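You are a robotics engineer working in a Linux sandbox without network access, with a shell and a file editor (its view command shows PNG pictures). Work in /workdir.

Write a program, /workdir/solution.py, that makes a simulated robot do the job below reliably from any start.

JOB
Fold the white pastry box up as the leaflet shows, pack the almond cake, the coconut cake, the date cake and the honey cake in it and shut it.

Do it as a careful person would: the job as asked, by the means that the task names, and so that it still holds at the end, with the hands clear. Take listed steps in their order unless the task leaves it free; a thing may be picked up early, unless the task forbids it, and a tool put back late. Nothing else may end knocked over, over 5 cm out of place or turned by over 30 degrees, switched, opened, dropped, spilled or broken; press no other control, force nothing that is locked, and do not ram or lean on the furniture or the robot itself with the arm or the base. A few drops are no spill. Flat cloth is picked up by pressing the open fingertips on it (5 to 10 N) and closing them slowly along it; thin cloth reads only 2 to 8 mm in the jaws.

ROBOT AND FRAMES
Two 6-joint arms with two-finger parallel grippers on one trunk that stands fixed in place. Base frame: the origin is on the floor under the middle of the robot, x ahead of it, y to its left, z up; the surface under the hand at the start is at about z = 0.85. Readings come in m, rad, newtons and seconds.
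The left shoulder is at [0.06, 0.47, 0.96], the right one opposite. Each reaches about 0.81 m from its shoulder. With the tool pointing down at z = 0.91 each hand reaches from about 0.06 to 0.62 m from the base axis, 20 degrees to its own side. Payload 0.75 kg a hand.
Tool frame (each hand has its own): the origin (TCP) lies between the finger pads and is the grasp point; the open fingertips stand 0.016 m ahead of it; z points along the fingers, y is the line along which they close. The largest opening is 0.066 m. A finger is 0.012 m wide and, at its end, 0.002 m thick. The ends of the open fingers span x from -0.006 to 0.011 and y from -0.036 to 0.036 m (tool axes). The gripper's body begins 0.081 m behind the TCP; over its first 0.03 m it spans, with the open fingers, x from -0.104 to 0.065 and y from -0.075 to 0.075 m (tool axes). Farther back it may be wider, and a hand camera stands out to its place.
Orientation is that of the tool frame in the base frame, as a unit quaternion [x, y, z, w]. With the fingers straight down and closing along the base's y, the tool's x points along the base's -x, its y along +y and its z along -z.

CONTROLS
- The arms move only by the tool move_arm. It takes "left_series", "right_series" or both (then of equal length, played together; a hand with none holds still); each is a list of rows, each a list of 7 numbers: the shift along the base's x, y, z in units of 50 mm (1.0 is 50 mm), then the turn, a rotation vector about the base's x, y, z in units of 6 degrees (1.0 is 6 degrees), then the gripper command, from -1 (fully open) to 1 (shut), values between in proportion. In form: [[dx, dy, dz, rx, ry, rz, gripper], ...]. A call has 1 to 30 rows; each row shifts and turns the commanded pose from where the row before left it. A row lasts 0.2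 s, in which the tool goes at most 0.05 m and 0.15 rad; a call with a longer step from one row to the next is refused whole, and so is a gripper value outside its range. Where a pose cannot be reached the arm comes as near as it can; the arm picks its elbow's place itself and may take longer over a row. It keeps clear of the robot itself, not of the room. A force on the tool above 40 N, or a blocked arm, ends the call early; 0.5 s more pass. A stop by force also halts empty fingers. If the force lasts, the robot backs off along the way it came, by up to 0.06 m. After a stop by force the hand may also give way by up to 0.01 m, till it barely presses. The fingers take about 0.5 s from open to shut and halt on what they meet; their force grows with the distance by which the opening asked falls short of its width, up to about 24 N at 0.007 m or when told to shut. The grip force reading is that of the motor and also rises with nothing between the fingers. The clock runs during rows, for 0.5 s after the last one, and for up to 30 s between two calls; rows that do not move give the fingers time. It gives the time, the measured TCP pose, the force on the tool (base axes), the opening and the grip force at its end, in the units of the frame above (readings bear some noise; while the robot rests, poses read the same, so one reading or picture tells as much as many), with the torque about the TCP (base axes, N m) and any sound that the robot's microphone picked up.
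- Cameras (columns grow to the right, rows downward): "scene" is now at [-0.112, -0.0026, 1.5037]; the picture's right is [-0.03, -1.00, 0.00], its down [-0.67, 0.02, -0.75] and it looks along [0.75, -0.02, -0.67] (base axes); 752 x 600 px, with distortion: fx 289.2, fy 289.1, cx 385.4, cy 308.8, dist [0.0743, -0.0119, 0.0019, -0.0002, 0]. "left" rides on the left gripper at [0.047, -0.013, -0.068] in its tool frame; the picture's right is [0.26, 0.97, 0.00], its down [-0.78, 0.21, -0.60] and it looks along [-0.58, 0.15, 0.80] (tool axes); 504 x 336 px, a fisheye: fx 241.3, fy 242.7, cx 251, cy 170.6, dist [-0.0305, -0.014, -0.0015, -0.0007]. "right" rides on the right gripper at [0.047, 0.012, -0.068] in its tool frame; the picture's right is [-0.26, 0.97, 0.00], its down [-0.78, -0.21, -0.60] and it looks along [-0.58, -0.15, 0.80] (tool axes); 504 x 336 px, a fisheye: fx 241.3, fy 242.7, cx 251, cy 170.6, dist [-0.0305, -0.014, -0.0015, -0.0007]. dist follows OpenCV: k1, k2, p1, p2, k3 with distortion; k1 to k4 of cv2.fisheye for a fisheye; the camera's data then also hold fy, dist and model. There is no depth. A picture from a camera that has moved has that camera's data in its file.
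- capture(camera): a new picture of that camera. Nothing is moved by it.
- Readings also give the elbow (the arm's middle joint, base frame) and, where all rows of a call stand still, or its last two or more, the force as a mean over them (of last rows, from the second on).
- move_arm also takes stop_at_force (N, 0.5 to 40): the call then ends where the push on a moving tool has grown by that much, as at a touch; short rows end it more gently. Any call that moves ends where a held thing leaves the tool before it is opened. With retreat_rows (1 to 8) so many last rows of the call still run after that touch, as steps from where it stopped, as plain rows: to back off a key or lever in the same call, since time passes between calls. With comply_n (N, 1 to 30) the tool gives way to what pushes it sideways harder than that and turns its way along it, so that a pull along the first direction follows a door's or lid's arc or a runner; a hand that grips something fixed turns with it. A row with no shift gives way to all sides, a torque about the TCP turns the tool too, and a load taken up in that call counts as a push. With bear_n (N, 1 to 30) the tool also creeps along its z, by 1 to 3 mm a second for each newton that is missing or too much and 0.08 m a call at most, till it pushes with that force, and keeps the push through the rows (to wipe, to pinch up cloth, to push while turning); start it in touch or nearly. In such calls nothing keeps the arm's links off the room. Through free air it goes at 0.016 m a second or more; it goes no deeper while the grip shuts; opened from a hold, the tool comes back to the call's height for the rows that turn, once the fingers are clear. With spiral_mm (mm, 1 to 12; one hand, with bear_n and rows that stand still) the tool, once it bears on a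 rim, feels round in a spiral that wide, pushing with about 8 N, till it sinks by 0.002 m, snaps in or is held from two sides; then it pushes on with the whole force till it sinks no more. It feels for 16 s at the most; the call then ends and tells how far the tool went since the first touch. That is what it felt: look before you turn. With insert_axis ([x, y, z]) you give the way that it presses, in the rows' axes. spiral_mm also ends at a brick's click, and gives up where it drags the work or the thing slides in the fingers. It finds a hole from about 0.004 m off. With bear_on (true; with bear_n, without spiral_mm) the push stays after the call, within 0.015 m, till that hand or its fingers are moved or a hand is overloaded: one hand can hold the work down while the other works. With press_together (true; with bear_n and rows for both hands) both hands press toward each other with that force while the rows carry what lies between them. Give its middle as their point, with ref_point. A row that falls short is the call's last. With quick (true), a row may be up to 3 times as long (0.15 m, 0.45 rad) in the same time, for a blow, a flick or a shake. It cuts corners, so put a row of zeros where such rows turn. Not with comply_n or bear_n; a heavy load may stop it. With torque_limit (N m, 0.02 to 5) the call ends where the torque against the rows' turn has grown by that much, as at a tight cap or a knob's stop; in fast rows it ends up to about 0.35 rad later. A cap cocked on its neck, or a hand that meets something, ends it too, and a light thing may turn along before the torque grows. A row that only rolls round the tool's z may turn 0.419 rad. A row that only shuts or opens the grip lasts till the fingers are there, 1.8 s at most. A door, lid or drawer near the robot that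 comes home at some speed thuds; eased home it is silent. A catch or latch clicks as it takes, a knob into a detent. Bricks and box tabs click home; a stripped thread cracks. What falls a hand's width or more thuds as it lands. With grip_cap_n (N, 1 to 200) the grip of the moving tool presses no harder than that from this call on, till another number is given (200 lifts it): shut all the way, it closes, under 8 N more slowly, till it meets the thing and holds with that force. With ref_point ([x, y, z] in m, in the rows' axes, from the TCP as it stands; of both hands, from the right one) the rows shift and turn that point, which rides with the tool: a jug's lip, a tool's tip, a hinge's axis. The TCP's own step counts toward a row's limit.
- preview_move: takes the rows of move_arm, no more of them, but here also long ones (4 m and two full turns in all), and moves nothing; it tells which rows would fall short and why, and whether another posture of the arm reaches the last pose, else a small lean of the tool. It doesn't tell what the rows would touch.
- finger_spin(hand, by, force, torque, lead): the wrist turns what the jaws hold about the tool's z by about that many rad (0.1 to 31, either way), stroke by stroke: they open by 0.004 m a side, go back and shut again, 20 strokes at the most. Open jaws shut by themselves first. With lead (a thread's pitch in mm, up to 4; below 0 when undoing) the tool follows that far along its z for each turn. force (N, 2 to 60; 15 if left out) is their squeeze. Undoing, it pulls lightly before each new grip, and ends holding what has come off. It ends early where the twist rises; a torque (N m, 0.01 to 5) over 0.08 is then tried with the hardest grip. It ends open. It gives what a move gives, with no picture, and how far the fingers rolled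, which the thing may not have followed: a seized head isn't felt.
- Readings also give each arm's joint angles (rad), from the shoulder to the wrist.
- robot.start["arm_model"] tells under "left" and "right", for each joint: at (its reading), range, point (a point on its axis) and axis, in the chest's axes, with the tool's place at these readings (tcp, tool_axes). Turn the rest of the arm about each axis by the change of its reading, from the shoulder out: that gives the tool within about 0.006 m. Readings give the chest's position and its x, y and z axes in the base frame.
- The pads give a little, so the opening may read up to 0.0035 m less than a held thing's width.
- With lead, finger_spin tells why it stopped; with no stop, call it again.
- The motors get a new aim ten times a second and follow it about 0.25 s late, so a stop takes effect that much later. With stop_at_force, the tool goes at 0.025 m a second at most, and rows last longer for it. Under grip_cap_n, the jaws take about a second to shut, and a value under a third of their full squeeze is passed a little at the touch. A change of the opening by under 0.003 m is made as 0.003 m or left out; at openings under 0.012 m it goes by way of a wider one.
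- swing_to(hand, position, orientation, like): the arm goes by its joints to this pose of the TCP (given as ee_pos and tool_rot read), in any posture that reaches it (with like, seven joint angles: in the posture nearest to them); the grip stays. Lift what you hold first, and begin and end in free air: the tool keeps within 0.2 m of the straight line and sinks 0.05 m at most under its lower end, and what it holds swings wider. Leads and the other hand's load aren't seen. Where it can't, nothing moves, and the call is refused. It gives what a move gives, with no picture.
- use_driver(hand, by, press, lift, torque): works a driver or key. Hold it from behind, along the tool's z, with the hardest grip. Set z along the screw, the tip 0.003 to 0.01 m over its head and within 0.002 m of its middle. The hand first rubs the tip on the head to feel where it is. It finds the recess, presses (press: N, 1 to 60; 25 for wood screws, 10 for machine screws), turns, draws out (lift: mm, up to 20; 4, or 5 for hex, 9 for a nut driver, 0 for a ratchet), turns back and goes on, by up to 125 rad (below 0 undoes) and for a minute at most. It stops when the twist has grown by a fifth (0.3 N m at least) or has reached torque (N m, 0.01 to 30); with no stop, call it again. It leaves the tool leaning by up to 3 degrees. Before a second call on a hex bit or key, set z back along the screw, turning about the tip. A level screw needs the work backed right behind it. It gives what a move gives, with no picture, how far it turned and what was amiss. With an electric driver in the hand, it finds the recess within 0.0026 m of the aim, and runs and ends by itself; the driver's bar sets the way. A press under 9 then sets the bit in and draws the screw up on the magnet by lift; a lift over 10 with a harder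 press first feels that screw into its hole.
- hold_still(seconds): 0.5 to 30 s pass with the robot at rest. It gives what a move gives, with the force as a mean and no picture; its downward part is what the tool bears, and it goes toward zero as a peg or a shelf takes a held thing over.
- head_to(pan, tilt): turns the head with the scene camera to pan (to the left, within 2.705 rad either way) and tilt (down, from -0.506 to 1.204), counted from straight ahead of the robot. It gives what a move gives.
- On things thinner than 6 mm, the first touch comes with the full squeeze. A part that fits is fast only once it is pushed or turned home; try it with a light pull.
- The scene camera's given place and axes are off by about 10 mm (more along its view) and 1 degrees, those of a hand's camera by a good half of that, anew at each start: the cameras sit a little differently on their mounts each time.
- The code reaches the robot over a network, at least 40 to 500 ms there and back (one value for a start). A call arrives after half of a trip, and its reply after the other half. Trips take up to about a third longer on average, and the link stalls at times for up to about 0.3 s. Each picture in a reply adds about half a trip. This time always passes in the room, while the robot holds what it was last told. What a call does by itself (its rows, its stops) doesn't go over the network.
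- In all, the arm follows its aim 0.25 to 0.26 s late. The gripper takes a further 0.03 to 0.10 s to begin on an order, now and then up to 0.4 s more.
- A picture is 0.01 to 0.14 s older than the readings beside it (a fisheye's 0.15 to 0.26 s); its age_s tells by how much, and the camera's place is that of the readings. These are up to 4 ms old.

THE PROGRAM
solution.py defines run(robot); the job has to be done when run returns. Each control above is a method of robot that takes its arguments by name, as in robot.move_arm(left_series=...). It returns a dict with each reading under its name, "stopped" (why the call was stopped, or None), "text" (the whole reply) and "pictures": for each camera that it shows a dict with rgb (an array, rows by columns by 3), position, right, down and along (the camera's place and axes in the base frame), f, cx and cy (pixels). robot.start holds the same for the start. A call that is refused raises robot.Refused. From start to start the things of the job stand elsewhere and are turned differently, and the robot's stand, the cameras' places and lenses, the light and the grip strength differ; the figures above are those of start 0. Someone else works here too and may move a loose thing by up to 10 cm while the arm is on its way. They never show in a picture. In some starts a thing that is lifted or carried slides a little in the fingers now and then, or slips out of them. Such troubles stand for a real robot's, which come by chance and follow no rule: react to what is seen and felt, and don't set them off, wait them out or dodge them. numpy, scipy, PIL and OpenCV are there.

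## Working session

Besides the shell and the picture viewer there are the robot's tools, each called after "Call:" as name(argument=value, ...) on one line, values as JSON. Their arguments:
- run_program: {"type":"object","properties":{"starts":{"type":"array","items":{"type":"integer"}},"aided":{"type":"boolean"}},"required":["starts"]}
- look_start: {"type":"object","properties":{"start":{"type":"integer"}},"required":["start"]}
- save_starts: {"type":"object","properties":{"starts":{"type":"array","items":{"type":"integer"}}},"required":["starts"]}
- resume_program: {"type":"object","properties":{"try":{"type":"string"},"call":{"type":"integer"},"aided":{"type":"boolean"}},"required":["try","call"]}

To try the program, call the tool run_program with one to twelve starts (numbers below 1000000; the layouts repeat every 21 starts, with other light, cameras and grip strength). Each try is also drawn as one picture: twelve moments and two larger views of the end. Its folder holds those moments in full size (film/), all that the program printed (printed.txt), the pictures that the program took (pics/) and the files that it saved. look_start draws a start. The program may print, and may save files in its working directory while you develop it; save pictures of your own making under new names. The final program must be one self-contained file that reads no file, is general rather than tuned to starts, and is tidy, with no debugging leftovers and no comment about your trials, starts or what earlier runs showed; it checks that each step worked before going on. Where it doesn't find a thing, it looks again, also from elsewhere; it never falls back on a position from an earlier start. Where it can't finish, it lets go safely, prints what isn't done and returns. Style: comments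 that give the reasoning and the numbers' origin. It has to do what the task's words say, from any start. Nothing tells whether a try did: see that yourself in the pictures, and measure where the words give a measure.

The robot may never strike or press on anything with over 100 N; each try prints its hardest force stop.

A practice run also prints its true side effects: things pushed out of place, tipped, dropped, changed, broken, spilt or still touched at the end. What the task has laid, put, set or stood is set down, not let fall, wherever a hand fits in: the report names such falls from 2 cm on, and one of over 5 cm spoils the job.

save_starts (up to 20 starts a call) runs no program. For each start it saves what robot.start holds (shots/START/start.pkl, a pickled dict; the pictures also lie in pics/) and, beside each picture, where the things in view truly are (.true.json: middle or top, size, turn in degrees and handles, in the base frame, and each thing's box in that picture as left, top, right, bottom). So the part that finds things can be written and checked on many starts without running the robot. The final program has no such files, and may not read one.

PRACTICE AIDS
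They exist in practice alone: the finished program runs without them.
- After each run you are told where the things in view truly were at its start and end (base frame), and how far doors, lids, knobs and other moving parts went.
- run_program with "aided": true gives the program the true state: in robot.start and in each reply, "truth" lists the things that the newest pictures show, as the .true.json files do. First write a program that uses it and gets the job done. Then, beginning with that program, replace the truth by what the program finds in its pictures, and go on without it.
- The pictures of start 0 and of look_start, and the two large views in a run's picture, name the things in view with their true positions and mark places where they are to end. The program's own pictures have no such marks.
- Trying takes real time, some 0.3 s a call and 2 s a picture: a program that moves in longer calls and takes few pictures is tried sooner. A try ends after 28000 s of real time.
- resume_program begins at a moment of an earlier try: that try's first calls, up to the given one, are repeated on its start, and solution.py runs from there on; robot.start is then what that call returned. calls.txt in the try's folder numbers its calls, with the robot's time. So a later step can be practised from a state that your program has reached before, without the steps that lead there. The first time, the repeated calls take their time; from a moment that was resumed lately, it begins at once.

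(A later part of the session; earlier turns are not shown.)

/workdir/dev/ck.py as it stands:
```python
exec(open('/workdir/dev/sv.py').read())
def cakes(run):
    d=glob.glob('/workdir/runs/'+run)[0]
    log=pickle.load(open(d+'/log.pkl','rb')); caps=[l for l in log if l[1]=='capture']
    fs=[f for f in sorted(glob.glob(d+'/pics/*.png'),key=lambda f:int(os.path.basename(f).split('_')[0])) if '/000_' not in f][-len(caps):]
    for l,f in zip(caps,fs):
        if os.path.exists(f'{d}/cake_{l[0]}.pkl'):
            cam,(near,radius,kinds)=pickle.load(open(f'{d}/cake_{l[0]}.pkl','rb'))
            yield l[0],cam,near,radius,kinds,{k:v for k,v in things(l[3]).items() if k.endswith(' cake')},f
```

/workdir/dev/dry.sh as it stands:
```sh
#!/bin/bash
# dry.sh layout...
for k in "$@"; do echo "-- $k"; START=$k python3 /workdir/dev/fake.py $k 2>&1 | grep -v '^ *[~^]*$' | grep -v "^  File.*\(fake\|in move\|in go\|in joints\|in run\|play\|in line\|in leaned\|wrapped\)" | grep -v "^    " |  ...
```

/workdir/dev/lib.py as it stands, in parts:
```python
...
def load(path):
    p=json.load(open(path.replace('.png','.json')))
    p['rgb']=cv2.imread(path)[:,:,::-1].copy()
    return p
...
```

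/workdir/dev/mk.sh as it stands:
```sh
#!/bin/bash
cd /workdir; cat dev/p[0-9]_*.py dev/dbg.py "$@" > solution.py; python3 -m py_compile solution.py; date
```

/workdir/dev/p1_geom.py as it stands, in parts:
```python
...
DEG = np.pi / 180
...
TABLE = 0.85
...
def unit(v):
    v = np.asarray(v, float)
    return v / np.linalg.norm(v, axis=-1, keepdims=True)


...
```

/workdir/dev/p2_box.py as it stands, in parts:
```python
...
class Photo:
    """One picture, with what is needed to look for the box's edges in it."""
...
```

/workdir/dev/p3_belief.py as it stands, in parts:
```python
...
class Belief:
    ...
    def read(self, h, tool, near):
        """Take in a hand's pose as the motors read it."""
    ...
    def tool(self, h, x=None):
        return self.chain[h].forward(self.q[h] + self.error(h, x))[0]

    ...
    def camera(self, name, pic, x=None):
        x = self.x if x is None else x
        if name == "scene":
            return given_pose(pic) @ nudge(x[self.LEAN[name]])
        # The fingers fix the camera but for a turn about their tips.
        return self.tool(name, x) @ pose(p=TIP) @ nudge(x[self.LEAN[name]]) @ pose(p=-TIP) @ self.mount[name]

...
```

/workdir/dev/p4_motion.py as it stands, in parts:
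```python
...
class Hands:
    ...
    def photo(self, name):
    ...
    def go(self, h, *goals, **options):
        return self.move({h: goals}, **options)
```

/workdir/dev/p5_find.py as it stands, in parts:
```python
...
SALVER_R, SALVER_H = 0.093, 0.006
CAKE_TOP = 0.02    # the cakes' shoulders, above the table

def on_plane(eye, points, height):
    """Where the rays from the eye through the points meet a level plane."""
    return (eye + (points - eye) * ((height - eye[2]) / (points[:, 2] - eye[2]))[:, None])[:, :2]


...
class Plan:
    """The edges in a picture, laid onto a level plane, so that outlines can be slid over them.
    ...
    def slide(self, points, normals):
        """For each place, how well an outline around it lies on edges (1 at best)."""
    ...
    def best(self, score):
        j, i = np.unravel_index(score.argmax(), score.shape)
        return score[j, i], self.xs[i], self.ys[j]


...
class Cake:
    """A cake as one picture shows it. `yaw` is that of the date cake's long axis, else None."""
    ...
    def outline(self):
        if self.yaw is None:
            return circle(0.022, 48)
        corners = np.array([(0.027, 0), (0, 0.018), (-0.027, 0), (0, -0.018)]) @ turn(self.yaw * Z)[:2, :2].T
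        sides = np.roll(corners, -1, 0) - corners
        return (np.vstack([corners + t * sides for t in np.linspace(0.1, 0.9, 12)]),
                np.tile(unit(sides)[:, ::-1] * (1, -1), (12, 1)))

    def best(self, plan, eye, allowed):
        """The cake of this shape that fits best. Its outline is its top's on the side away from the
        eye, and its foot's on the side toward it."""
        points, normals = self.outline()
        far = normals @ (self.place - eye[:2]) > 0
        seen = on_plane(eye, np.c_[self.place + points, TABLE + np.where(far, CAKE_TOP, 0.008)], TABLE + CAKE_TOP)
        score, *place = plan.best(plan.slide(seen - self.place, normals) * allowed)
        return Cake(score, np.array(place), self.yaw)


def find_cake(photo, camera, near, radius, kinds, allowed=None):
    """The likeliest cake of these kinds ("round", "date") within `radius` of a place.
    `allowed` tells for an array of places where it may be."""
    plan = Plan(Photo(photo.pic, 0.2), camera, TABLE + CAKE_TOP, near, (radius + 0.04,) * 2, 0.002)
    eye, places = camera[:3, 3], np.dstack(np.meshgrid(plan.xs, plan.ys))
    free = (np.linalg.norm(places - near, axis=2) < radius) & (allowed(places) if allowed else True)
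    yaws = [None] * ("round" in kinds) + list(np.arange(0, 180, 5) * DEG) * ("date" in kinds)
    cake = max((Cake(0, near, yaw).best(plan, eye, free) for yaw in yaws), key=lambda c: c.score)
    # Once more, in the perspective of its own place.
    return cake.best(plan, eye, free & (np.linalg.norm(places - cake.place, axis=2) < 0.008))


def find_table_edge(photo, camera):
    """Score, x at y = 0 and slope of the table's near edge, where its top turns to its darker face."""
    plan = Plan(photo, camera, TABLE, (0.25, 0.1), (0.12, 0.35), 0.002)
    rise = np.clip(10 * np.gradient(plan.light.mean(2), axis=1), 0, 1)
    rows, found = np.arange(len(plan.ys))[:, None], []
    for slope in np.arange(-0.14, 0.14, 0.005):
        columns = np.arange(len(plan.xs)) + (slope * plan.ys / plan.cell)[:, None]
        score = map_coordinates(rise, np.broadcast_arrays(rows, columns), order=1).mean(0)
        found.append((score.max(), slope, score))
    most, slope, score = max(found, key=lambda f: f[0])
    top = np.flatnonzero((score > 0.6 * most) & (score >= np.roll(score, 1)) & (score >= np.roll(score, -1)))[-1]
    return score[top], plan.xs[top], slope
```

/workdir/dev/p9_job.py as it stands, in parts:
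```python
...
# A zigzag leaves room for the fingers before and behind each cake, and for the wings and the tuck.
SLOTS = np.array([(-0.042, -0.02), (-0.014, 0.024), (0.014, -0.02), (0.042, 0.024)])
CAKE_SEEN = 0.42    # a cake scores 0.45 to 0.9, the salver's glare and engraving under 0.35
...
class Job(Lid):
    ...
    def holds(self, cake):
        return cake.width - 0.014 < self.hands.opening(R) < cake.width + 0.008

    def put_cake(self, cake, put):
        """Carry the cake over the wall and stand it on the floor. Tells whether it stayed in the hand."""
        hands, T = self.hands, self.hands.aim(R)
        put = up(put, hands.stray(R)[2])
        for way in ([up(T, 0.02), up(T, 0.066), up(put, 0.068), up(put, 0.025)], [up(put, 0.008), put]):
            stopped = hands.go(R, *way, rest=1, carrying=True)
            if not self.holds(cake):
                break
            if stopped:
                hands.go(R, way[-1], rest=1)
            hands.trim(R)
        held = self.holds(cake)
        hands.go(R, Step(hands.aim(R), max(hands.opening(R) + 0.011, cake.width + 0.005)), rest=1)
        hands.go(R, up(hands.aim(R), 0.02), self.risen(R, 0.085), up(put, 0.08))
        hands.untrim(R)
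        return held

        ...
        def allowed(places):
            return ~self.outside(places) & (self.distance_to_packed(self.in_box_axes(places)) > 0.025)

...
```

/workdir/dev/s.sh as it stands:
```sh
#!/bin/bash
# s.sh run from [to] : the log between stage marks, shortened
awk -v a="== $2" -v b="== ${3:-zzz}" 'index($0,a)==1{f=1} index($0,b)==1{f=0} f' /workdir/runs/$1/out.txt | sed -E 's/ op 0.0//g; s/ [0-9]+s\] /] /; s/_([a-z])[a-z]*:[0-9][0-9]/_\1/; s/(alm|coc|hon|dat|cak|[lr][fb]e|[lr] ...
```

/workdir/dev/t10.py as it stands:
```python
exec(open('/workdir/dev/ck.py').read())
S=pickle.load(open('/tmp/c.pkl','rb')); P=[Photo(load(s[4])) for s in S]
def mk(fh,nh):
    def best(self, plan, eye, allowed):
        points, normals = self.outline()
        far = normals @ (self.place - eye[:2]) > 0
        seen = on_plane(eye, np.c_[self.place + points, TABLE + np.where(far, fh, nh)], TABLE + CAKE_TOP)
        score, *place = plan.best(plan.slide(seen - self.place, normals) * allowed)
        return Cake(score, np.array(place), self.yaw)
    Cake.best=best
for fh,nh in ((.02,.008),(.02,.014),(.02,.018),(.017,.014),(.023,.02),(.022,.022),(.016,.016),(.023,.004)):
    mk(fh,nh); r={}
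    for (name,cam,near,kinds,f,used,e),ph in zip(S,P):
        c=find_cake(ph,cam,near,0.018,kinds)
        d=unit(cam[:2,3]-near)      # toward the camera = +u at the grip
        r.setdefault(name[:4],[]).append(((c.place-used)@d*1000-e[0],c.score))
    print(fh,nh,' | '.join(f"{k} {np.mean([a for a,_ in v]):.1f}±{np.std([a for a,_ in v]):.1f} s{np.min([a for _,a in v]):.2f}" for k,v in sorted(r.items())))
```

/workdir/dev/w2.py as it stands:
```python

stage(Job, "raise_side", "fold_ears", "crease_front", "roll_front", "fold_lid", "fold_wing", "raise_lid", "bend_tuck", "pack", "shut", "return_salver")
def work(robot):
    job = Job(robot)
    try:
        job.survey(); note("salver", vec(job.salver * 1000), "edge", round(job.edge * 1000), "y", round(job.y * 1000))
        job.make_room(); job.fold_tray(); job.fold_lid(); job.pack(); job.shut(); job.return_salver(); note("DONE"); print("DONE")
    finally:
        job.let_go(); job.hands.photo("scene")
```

```bash
cd /workdir && sed -i 's/^for fh,nh in .*/for fh,nh in ((.015,.004),(.016,.004),(.014,.004),(.016,.008),(.016,.002)):/' dev/t10.py && python3 dev/t10.py; dev/s.sh 045_start40 pack shut | grep -v "view_t\|see left" | cut -c1-120 | head -90
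```

```text
0.015 0.004 almo -1.1±2.7 s0.55 | coco -3.3±3.2 s0.49 | date -10.0±4.3 s0.68 | hone 1.2±5.5 s0.44
0.016 0.004 almo 1.0±2.4 s0.55 | coco -1.5±3.4 s0.50 | date -9.7±4.7 s0.65 | hone 0.1±4.4 s0.43
0.014 0.004 almo -4.7±2.6 s0.55 | coco -4.4±3.1 s0.50 | date -11.7±4.2 s0.72 | hone -0.5±6.0 s0.42
0.016 0.008 almo -2.4±2.0 s0.58 | coco -2.1±2.2 s0.52 | date -9.4±3.1 s0.71 | hone 1.5±6.0 s0.42
0.016 0.002 almo 0.9±1.7 s0.55 | coco 0.6±2.5 s0.53 | date -10.6±4.9 s0.62 | hone -0.1±3.4 s0.42
== pack call 198
[199] take_w57 L -87,-14,80 off 0,1,-1 F -4,-2,-1 op 35.2 R 150,-30,90 off 0,0,0 F -5,3,0 |
[201] take_w60 L -87,-15,25 off -1,0,-1 F 0,1,4 op 2.1 | box=302,99,-90
[202] carry_w71 L -88,-17,25 off -2,-2,-1 F -4,-6,4 op 2.1 | box=378,99,-91
[203] place:1182 L -87,-14,85 off 0,1,-1 F 1,-1,-3 op 35.2 |
[205] pack:1819 L -190,-62,120 off 0,-2,0 F 2,3,0 op 68.3 |
  salver 0.65 cake err -1,3
  (209) cake 0.88 60 date err -2,3 yaw -118.0
[211] take_c71 R 266,-43,69 off 0,-1,2 F -3,4,-1 op 67.9 |
  (212) cake 0.71 70 date err 2,5 yaw -118.0
[213] take_c76 R 240,-24,13 off 0,0,1 F 0,0,3 op 54.5 |
[214] take_c77 R 239,-27,10 off 0,-3,-2 F 0,0,2 op 33.1 |
[215] put_c92 R -42,-21,39 off 0,-1,4 F 9,-5,0 op 33.1 |
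[216] put_c92 R -43,-19,14 off -1,1,5 F -2,1,2 op 33.1 |
[217] put_c99 R -41,-22,9 off 0,-2,-1 F -5,3,2 op 44.3 |
[218] put_c00 R -39,-19,86 off 3,1,-4 F -1,-1,-3 op 44.3 |
  (220) cake 0.87  almo err -2,3
[222] take_c71 R 351,-2,69 off 0,-1,1 F -1,1,2 op 68.3 |
  (223) cake 0.62  almo err -2,-9
[224] take_c76 R 334,-2,13 off 0,-1,1 F -1,1,3 op 64.1 |
[225] take_c77 R 332,-2,12 off -2,-1,0 F 0,1,3 op 35.2 |  STOP in row 3 (right hand): the held thing left the tool; the 
[226] take_c77 R 332,3,16 off -2,4,4 F 0,-2,-1 op 5.6 |
[227] take_c80 R 333,3,78 off 0,5,6 F 0,-1,-3 op 68.3 |
[228] take_c81 R 320,1,108 off -2,3,6 F 0,-1,-3 op 68.3 |
  (230) cake 0.85  almo err -1,3
[232] take_c71 R 340,3,68 off 0,0,1 F 0,1,2 op 68.3 |
  (233) cake 0.63  almo err -1,-9
[234] take_c76 R 321,2,12 off -1,-1,0 F -1,2,3 op 64.1 |
[235] take_c77 R 322,0,10 off 0,-3,-2 F 0,0,1 |
[236] take_c80 R 321,2,71 off -1,-1,-1 F 0,0,-3 op 67.9 |
[237] take_c81 R 309,2,100 off -1,-1,-2 F 0,0,-3 op 67.9 |
  (239) cake 0.72  hone err -7,2
[241] take_c71 R 248,50,72 off 0,2,4 F -1,1,2 op 67.9 |
  (242) cake 0.67  hone err -3,-6
[243] take_c76 R 225,51,12 off -1,-1,0 F -1,0,3 op 63.7 |
[244] take_c77 R 226,49,8 off 0,-3,-4 F 0,0,1 op 40.8 |
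[245] put_c92 R -15,23,34 off -2,-1,2 F 10,-8,-1 op 40.2 |
[246] put_c92 R -13,23,8 off 0,-1,0 F -3,2,1 op 40.2 |
[247] put_c99 R -13,23,6 off 1,-1,-1 F 3,-3,2 op 51.3 |
[248] put_c00 R -11,27,81 off 3,3,-7 F -1,0,-2 op 51.3 | li=24
  (250) cake 0.77  almo err -4,2
[252] take_c71 R 317,-4,71 off 0,-1,-1 F 0,1,2 op 67.9 |
  (253) cake 0.78  almo err -2,-4
[254] take_c76 R 299,-3,11 off -1,-1,-1 F 0,2,2 op 63.7 |
[255] take_c77 R 299,-4,10 off -2,-2,-2 F 0,1,2 op 41.2 |
[256] put_c92 R 12,-23,35 off -2,-3,1 F -1,0,2 op 40.8 |
[257] put_c92 R 12,-23,11 off -2,-3,2 F -2,-1,3 op 40.8 |
[258] put_c99 R 14,-21,8 off 0,-1,-1 F -4,2,1 op 52.5 | box=377,99,-91
[259] put_c00 R 15,-20,84 off 1,0,-5 F 0,0,-3 op 52.5 | ba=29
  (261) cake 0.49  coco err -8,0
[263] take_c71 R 322,76,72 off 0,1,1 F 0,1,2 op 67.9 |
  (264) cake 0.81  coco err -2,-4
[265] take_c76 R 302,81,13 off -1,-1,1 F 0,1,2 op 63.7 |
[266] take_c77 R 301,80,11 off -2,-2,-1 F 0,0,2 op 43.0 |
[267] put_c92 R 299,81,76 off 257,57,41 F 0,1,0 op 34.5 |  STOP in row 4 (right hand): the held thing left the tool; the
[268] put_c96 R 37,23,46 off -5,-1,11 F 4,-3,0 op 21.8 |
[269] put_c92 R 40,22,20 off -2,-2,10 F -2,1,2 op 12.6 |
[270] put_c99 R 40,22,20 off -2,-2,10 F -1,1,1 op 50.7 |
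[271] put_c00 R 42,23,95 off 0,-1,5 F -2,2,-2 op 50.7 | li=23
  (273) cake 0.35  date err 25,18 yaw -88.0
  (275) cake 0.46  coco err -7,1
[277] take_c71 R 320,74,71 off 0,2,-1 F -1,0,2 op 68.3 |
  (278) cake 0.78  coco err -3,-5
[279] take_c76 R 302,75,12 off -1,-1,0 F 0,0,3 op 64.1 |
[280] take_c77 R 302,74,10 off -2,-2,-2 F 0,0,2 op 40.2 |
[281] put_c92 R 299,74,75 off 257,50,41 F -1,1,0 op 10.9 |  STOP in row 4 (right hand): the held thing left the tool; th
[282] put_c99 R 298,74,75 off -1,0,0 F -1,3,0 op 51.0 |
[283] put_c00 R 39,22,101 off -3,-2,13 F 3,-2,0 op 51.0 |
  (285) cake 0.30  date err 27,18 yaw -88.0
  (287) cake 0.34  coco err -16,72
  (289) cake 0.38  coco err -18,-128
  (291) cake 0.35  coco err 18,14
  (293) cake 0.68  coco err -4,2
[295] take_c71 R 319,70,72 off 1,2,1 F 0,1,2 op 68.3 |
  (296) cake 0.78  coco err -2,-6
[297] take_c76 R 301,69,12 off -2,-1,0 F -1,2,3 op 65.1 |
[298] take_c77 R 301,68,10 off -3,-2,-2 F 0,0,2 op 40.8 |
[299] put_c92 R 39,20,37 off -3,-4,3 F -2,1,2 op 40.8 |
[300] put_c92 R 40,22,12 off -2,-2,3 F -1,0,3 op 40.8 |
[301] put_c99 R 41,23,10 off -1,-1,1 F -2,2,2 op 52.1 |
[302] put_c00 R 43,23,84 off 1,-1,-5 F 1,0,-3 op 52.1 |
[303] pack:1834 R 98,-51,107 off -2,-1,-3 F -7,4,0 |
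```

```bash
cd /workdir && python3 - <<'E'
s=open('dev/p5_find.py').read()
s=s.replace('''        """The cake of this shape that fits best. Its outline is its top's on the side away from the
        eye, and its foot's on the side toward it."""
        points, normals = self.outline()
        far = normals @ (self.place - eye[:2]) > 0
        seen = on_plane(eye, np.c_[self.place + points, TABLE + np.where(far, CAKE_TOP, 0.008)], TABLE + CAKE_TOP)
''','''        """The cake of this shape that fits best. The date cake shows its flat top; a round one's
        outline lies lower on the side toward the eye."""
        points, normals = self.outline()
        low = (normals @ (self.place - eye[:2]) < 0) & (self.yaw is None)
        seen = on_plane(eye, np.c_[self.place + points, TABLE + np.where(low, 0.008, CAKE_TOP)], TABLE + CAKE_TOP)
''')
s=s.replace('''    return cake.best(plan, eye, free & (np.linalg.norm(places - cake.place, axis=2) < 0.008))
''','''    cake = cake.best(plan, eye, free & (np.linalg.norm(places - cake.place, axis=2) < 0.008))
    # The round cakes are domed and widest 14 mm above the table; the date cake's top is at 22 mm.
    height = 0.014 if cake.yaw is None else 0.022
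    return Cake(cake.score, on_plane(eye, np.r_[cake.place, TABLE + CAKE_TOP][None], TABLE + height)[0], cake.yaw)
''')
open('dev/p5_find.py','w').write(s)
s=open('dev/p9_job.py').read()
s=s.replace("[(-0.042, -0.02), (-0.014, 0.024), (0.014, -0.02), (0.042, 0.024)]","[(-0.043, -0.019), (-0.017, 0.03), (0.017, -0.019), (0.043, 0.03)]")
s=s.replace('''            stopped = hands.go(R, *way, rest=1, carrying=True)
            if not self.holds(cake):
''','''            stopped = hands.go(R, *way, rest=1, carrying=True)
            if stopped:    # give the slow jaws time to show whether it is gone
                hands.go(R, hands.tool(R), rest=6)
            if not self.holds(cake):
''')
open('dev/p9_job.py','w').write(s)
E
cat > dev/t10.py <<'E'
exec(open('/workdir/dev/ck.py').read())
S=pickle.load(open('/tmp/c.pkl','rb')); r={}
for (name,cam,near,kinds,f,used,e) in S:
    c=find_cake(Photo(load(f)),cam,near,0.018,kinds); d=unit(cam[:2,3]-near)
    r.setdefault(name[:4],[]).append(((c.place-used)@d*1000-e[0],c.score))
print(' | '.join(f"{k} {np.mean([a for a,_ in v]):.1f}±{np.std([a for a,_ in v]):.1f} s{np.min([a for _,a in v]):.2f}" for k,v in sorted(r.items())))
for k in (22,25,26,27,30,32,34,40):
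  o=[]
  for n,cam,near,radius,kinds,t,f in cakes(f'045_start{k}'):
    if radius<0.03 or not t: continue
    c=find_cake(Photo(load(f)),cam,near,radius,kinds); name=min(t,key=lambda k:np.linalg.norm(c.place-t[k]['centre'][:2]))
    o.append(f"{name[:2]}{c.kind[0]} {c.score:.2f} {np.round((c.place-t[name]['centre'][:2])*1000).astype(int)}")
  print(k,*o)
E
python3 dev/t10.py; dev/mk.sh dev/w2.py; dev/dry.sh 7 17 2>&1 | grep -v hands
```

```text
almo 0.9±1.2 s0.60 | coco 0.2±2.2 s0.54 | date 0.4±1.9 s0.76 | hone -0.7±2.7 s0.47
22 dad 0.77 [9 3] alr 0.78 [10  6] hor 0.69 [7 7] cor 0.60 [8 7]
25 cor 0.90 [ 5 10] alr 0.80 [5 9] dad 0.82 [5 9] hor 0.69 [6 8]
26 cor 0.78 [3 8] hor 0.75 [4 4] dad 0.69 [4 4] alr 0.60 [2 6]
27 cor 0.89 [3 3] alr 0.75 [2 3] alr 0.73 [2 3] hor 0.70 [2 0]
30 cor 0.87 [-4  1] alr 0.77 [-4  1] dar 0.66 [ 4 -5] hor 0.58 [-4 -3]
32 dad 0.85 [9 4] cor 0.76 [9 6] hor 0.70 [9 7] alr 0.68 [8 3]
34 dad 0.86 [-7 -5] alr 0.77 [-5 -7] cor 0.76 [-4 -6] hor 0.73 [-9 -6]
40 dad 0.88 [-2  2] alr 0.87 [0 2] alr 0.85 [1 3] hor 0.72 [-4  4] alr 0.77 [-2  2] cor 0.49 [-4  0] hor 0.75 [-7  3] cor 0.46 [-3  1] hor 0.72 [-7  3] cor 0.34 [-13  74] cor 0.38 [ -15 -130] hor 0.35 [ 47 -71] cor 0.68 [-2  3]
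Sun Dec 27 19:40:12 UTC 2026
-- 7
DONE
end: call 255 time 476
-- 17
DONE
end: call 258 time 482
```

```bash
cd /workdir && cat > dev/t11.py <<'E'
exec(open('/workdir/dev/ck.py').read())
def mk(nh):
    def best(self, plan, eye, allowed):
        points, normals = self.outline()
        low = normals @ (self.place - eye[:2]) < 0
        seen = on_plane(eye, np.c_[self.place + points, TABLE + np.where(low, .008 if self.yaw is None else nh, CAKE_TOP)], TABLE + CAKE_TOP)
        score, *place = plan.best(plan.slide(seen - self.place, normals) * allowed)
        return Cake(score, np.array(place), self.yaw)
    Cake.best=best
R={}
for k in (22,25,26,27,30,32,34,40):
  for n,cam,near,radius,kinds,t,f in cakes(f'045_start{k}'):
    if radius!=0.1 or not t: continue
    ph=Photo(load(f))
    for name,c in t.items():
        p=np.array(c['centre'][:2])
        if np.linalg.norm(p-near)>0.1: continue
        mk(.02); a=find_cake(ph,cam,p,0.016,['round']).score; b=find_cake(ph,cam,p,0.016,['date']).score
        mk(.008); d=find_cake(ph,cam,p,0.016,['date']).score
        R.setdefault(name[:4],[]).append((a,b,d,k,n))
for k,v in R.items():
    v=np.array(v); print(k,len(v),'round',np.percentile(v[:,0],[0,50,100]),'flat',np.percentile(v[:,1],[0,50,100]),'foot',np.percentile(v[:,2],[0,50,100]),'maxdate-round',np.percentile(v[:,1:3].max(1)-v[:,0],[0,10,50,90,100]))
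print(np.array(R['date']))
E
python3 dev/t11.py
```

```text
almo 26 round [0.55 0.75 0.88] flat [0.39 0.43 0.58] foot [0.36 0.45 0.61] maxdate-round [-0.43 -0.37 -0.24 -0.05  0.01]
coco 21 round [0.31 0.61 0.91] flat [0.32 0.37 0.49] foot [0.28 0.44 0.52] maxdate-round [-0.46 -0.44 -0.13 -0.09  0.03]
date 17 round [0.31 0.54 0.65] flat [0.6  0.73 0.88] foot [0.44 0.81 0.91] maxdate-round [0.15 0.16 0.25 0.42 0.46]
hone 30 round [0.55 0.7  0.75] flat [0.38 0.44 0.53] foot [0.38 0.48 0.51] maxdate-round [-0.35 -0.3  -0.22 -0.08 -0.06]
[[  0.47   0.77   0.84  22.   172.  ]
 [  0.58   0.8    0.75  25.   186.  ]
 [  0.56   0.82   0.75  25.   197.  ]
 [  0.56   0.81   0.74  25.   208.  ]
 [  0.53   0.69   0.64  26.   176.  ]
 [  0.53   0.69   0.66  26.   187.  ]
 [  0.54   0.69   0.67  26.   198.  ]
 [  0.54   0.73   0.9   27.   177.  ]
 [  0.54   0.73   0.9   27.   188.  ]
 [  0.63   0.64   0.82  30.   218.  ]
 [  0.65   0.63   0.81  30.   229.  ]
 [  0.65   0.68   0.83  30.   240.  ]
 [  0.43   0.85   0.89  32.   190.  ]
 [  0.5    0.84   0.91  34.   177.  ]
 [  0.44   0.88   0.88  40.   209.  ]
 [  0.31   0.6    0.44  40.   273.  ]
 [  0.32   0.61   0.45  40.   285.  ]]
```

```bash
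cd /workdir && python3 - <<'E'
s=open('dev/p5_find.py').read()
a=s.index("    def best(self, plan, eye, allowed):"); b=s.index("def find_table_edge")
s=s[:a]+'''    def best(self, plan, eye, allowed, low):
        """The cake of this shape that fits best, with its outline at height `low` toward the eye."""
        points, normals = self.outline()
        height = np.where(normals @ (self.place - eye[:2]) < 0, low, CAKE_TOP)
        seen = on_plane(eye, np.c_[self.place + points, TABLE + height], TABLE + CAKE_TOP)
        score, *place = plan.best(plan.slide(seen - self.place, normals) * allowed)
        return Cake(score, np.array(place), self.yaw)


def find_cake(photo, camera, near, radius, kinds, allowed=None):
    """The likeliest cake of these kinds ("round", "date") within `radius` of a place.
    `allowed` tells for an array of places where it may be."""
    plan = Plan(Photo(photo.pic, 0.2), camera, TABLE + CAKE_TOP, near, (radius + 0.04,) * 2, 0.002)
    eye, places = camera[:3, 3], np.dstack(np.meshgrid(plan.xs, plan.ys))
    free = (np.linalg.norm(places - near, axis=2) < radius) & (allowed(places) if allowed else True)
    # By the light, the date cake's flat top stands out or its whole body.
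    shapes = [(None, CAKE_FOOT)] * ("round" in kinds)
    shapes += [(yaw * DEG, low) for yaw in range(0, 180, 5) for low in (CAKE_FOOT, CAKE_TOP)] * ("date" in kinds)
    # Of so many rhombs one always fits a little, so they are given a handicap.
    cake = max((Cake(0, near, yaw).best(plan, eye, free, low) for yaw, low in shapes),
               key=lambda c: c.score - 0.07 * (c.kind == "date"))
    # Once more, in the perspective of its own place. The domed cakes are widest 14 mm above the
    # table; the date cake's top is at 22 mm.
    low, height = (CAKE_FOOT, 0.014) if cake.kind == "round" else (CAKE_TOP, 0.022)
    again = cake.best(plan, eye, free & (np.linalg.norm(places - cake.place, axis=2) < 0.012), low)
    place = on_plane(eye, np.r_[again.place, TABLE + CAKE_TOP][None], TABLE + height)[0]
    return Cake(max(cake.score, again.score), place, cake.yaw)


'''+s[b:]
s=s.replace("CAKE_TOP = 0.02    # the cakes' shoulders, above the table","CAKE_TOP, CAKE_FOOT = 0.02, 0.008    # the cakes' shoulders and lower edges, above the table")
open('dev/p5_find.py','w').write(s)
E
python3 dev/t10.py; dev/mk.sh dev/w2.py; dev/dry.sh 8 2>&1 | grep -v hands
```

```text
almo 0.9±1.2 s0.61 | coco 0.2±2.2 s0.56 | date 0.4±1.9 s0.80 | hone -0.7±2.7 s0.48
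22 alr 0.76 [10  4] alr 0.78 [10  6] hor 0.69 [7 7] cor 0.60 [8 7]
25 cor 0.90 [ 5 10] alr 0.83 [5 9] dad 0.82 [5 9] hor 0.69 [6 8]
26 cor 0.78 [3 8] hor 0.75 [4 4] dad 0.69 [4 4] alr 0.60 [2 6]
27 cor 0.89 [3 3] dad 0.83 [2 1] alr 0.75 [2 3] hor 0.70 [2 0]
30 cor 0.87 [-4  1] alr 0.77 [-4  1] dar 0.72 [ 4 -5] hor 0.59 [-4 -3]
32 dad 0.91 [9 4] cor 0.76 [9 6] hor 0.70 [9 7] alr 0.68 [8 3]
34 dad 0.90 [-7 -5] alr 0.79 [-5 -7] cor 0.79 [-4 -6] hor 0.76 [-9 -6]
40 dad 0.88 [-2  2] alr 0.87 [0 2] alr 0.85 [1 3] hor 0.73 [-4  4] alr 0.77 [-2  2] cor 0.49 [-4  0] hor 0.75 [-7  3] cor 0.46 [-3  1] hor 0.72 [-7  3] cor 0.34 [-13  74] cor 0.38 [ -15 -130] hor 0.37 [ 47 -71] cor 0.68 [-2  3]
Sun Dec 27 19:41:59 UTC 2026
-- 8
DONE
end: call 248 time 462
```

```bash
cd /workdir && python3 - <<'E'
s=open('dev/p5_find.py').read()
a=s.index("    # Of so many rhombs"); b=s.index("def find_table_edge")
s=s[:a]+'''    for _ in range(2):    # the second time in the perspective of the cake's own place
        # Of so many rhombs one always fits a little, so they are given a handicap.
        cake = max((Cake(0, near, yaw).best(plan, eye, free, low) for yaw, low in shapes),
                   key=lambda c: c.score - 0.07 * (c.kind == "date"))
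        near, free = cake.place, free & (np.linalg.norm(places - cake.place, axis=2) < 0.012)
    # The domed cakes are widest 14 mm above the table; the date cake's top is at 22 mm.
    place, height = (cake.place, 0.014) if cake.kind == "round" else (cake.best(plan, eye, free, CAKE_TOP).place, 0.022)
    return Cake(cake.score, on_plane(eye, np.r_[place, TABLE + CAKE_TOP][None], TABLE + height)[0], cake.yaw)


'''+s[b:]
open('dev/p5_find.py','w').write(s)
E
python3 dev/t10.py; dev/mk.sh dev/w2.py; dev/dry.sh 8 2>&1 | grep -v hands
```

```text
almo 0.9±1.2 s0.60 | coco 0.2±2.2 s0.54 | date 0.4±1.9 s0.80 | hone -0.7±2.7 s0.47
22 alr 0.76 [10  4] alr 0.78 [10  6] hor 0.69 [7 7] cor 0.60 [8 7]
25 cor 0.90 [ 5 10] alr 0.80 [5 9] dad 0.82 [5 9] hor 0.69 [6 8]
26 cor 0.78 [3 8] hor 0.75 [4 4] dad 0.69 [4 4] alr 0.60 [2 6]
27 cor 0.89 [3 3] dad 0.90 [2 1] alr 0.73 [2 3] hor 0.70 [2 0]
30 cor 0.87 [-4  1] alr 0.77 [-4  1] dad 0.83 [-7  0] hor 0.58 [-4 -3]
32 dad 0.89 [9 4] cor 0.76 [9 6] hor 0.70 [9 7] alr 0.68 [8 3]
34 dad 0.89 [-7 -5] alr 0.77 [-5 -7] cor 0.76 [-4 -6] hor 0.73 [-9 -6]
40 dad 0.89 [-2  2] alr 0.87 [0 2] alr 0.85 [1 3] hor 0.72 [-4  4] alr 0.77 [-2  2] cor 0.49 [-4  0] hor 0.75 [-7  3] cor 0.46 [-3  1] hor 0.72 [-7  3] cor 0.34 [-13  74] cor 0.38 [ -15 -130] hor 0.35 [ 47 -71] cor 0.68 [-2  3]
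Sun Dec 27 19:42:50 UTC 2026
-- 8
DONE
end: call 248 time 462
```

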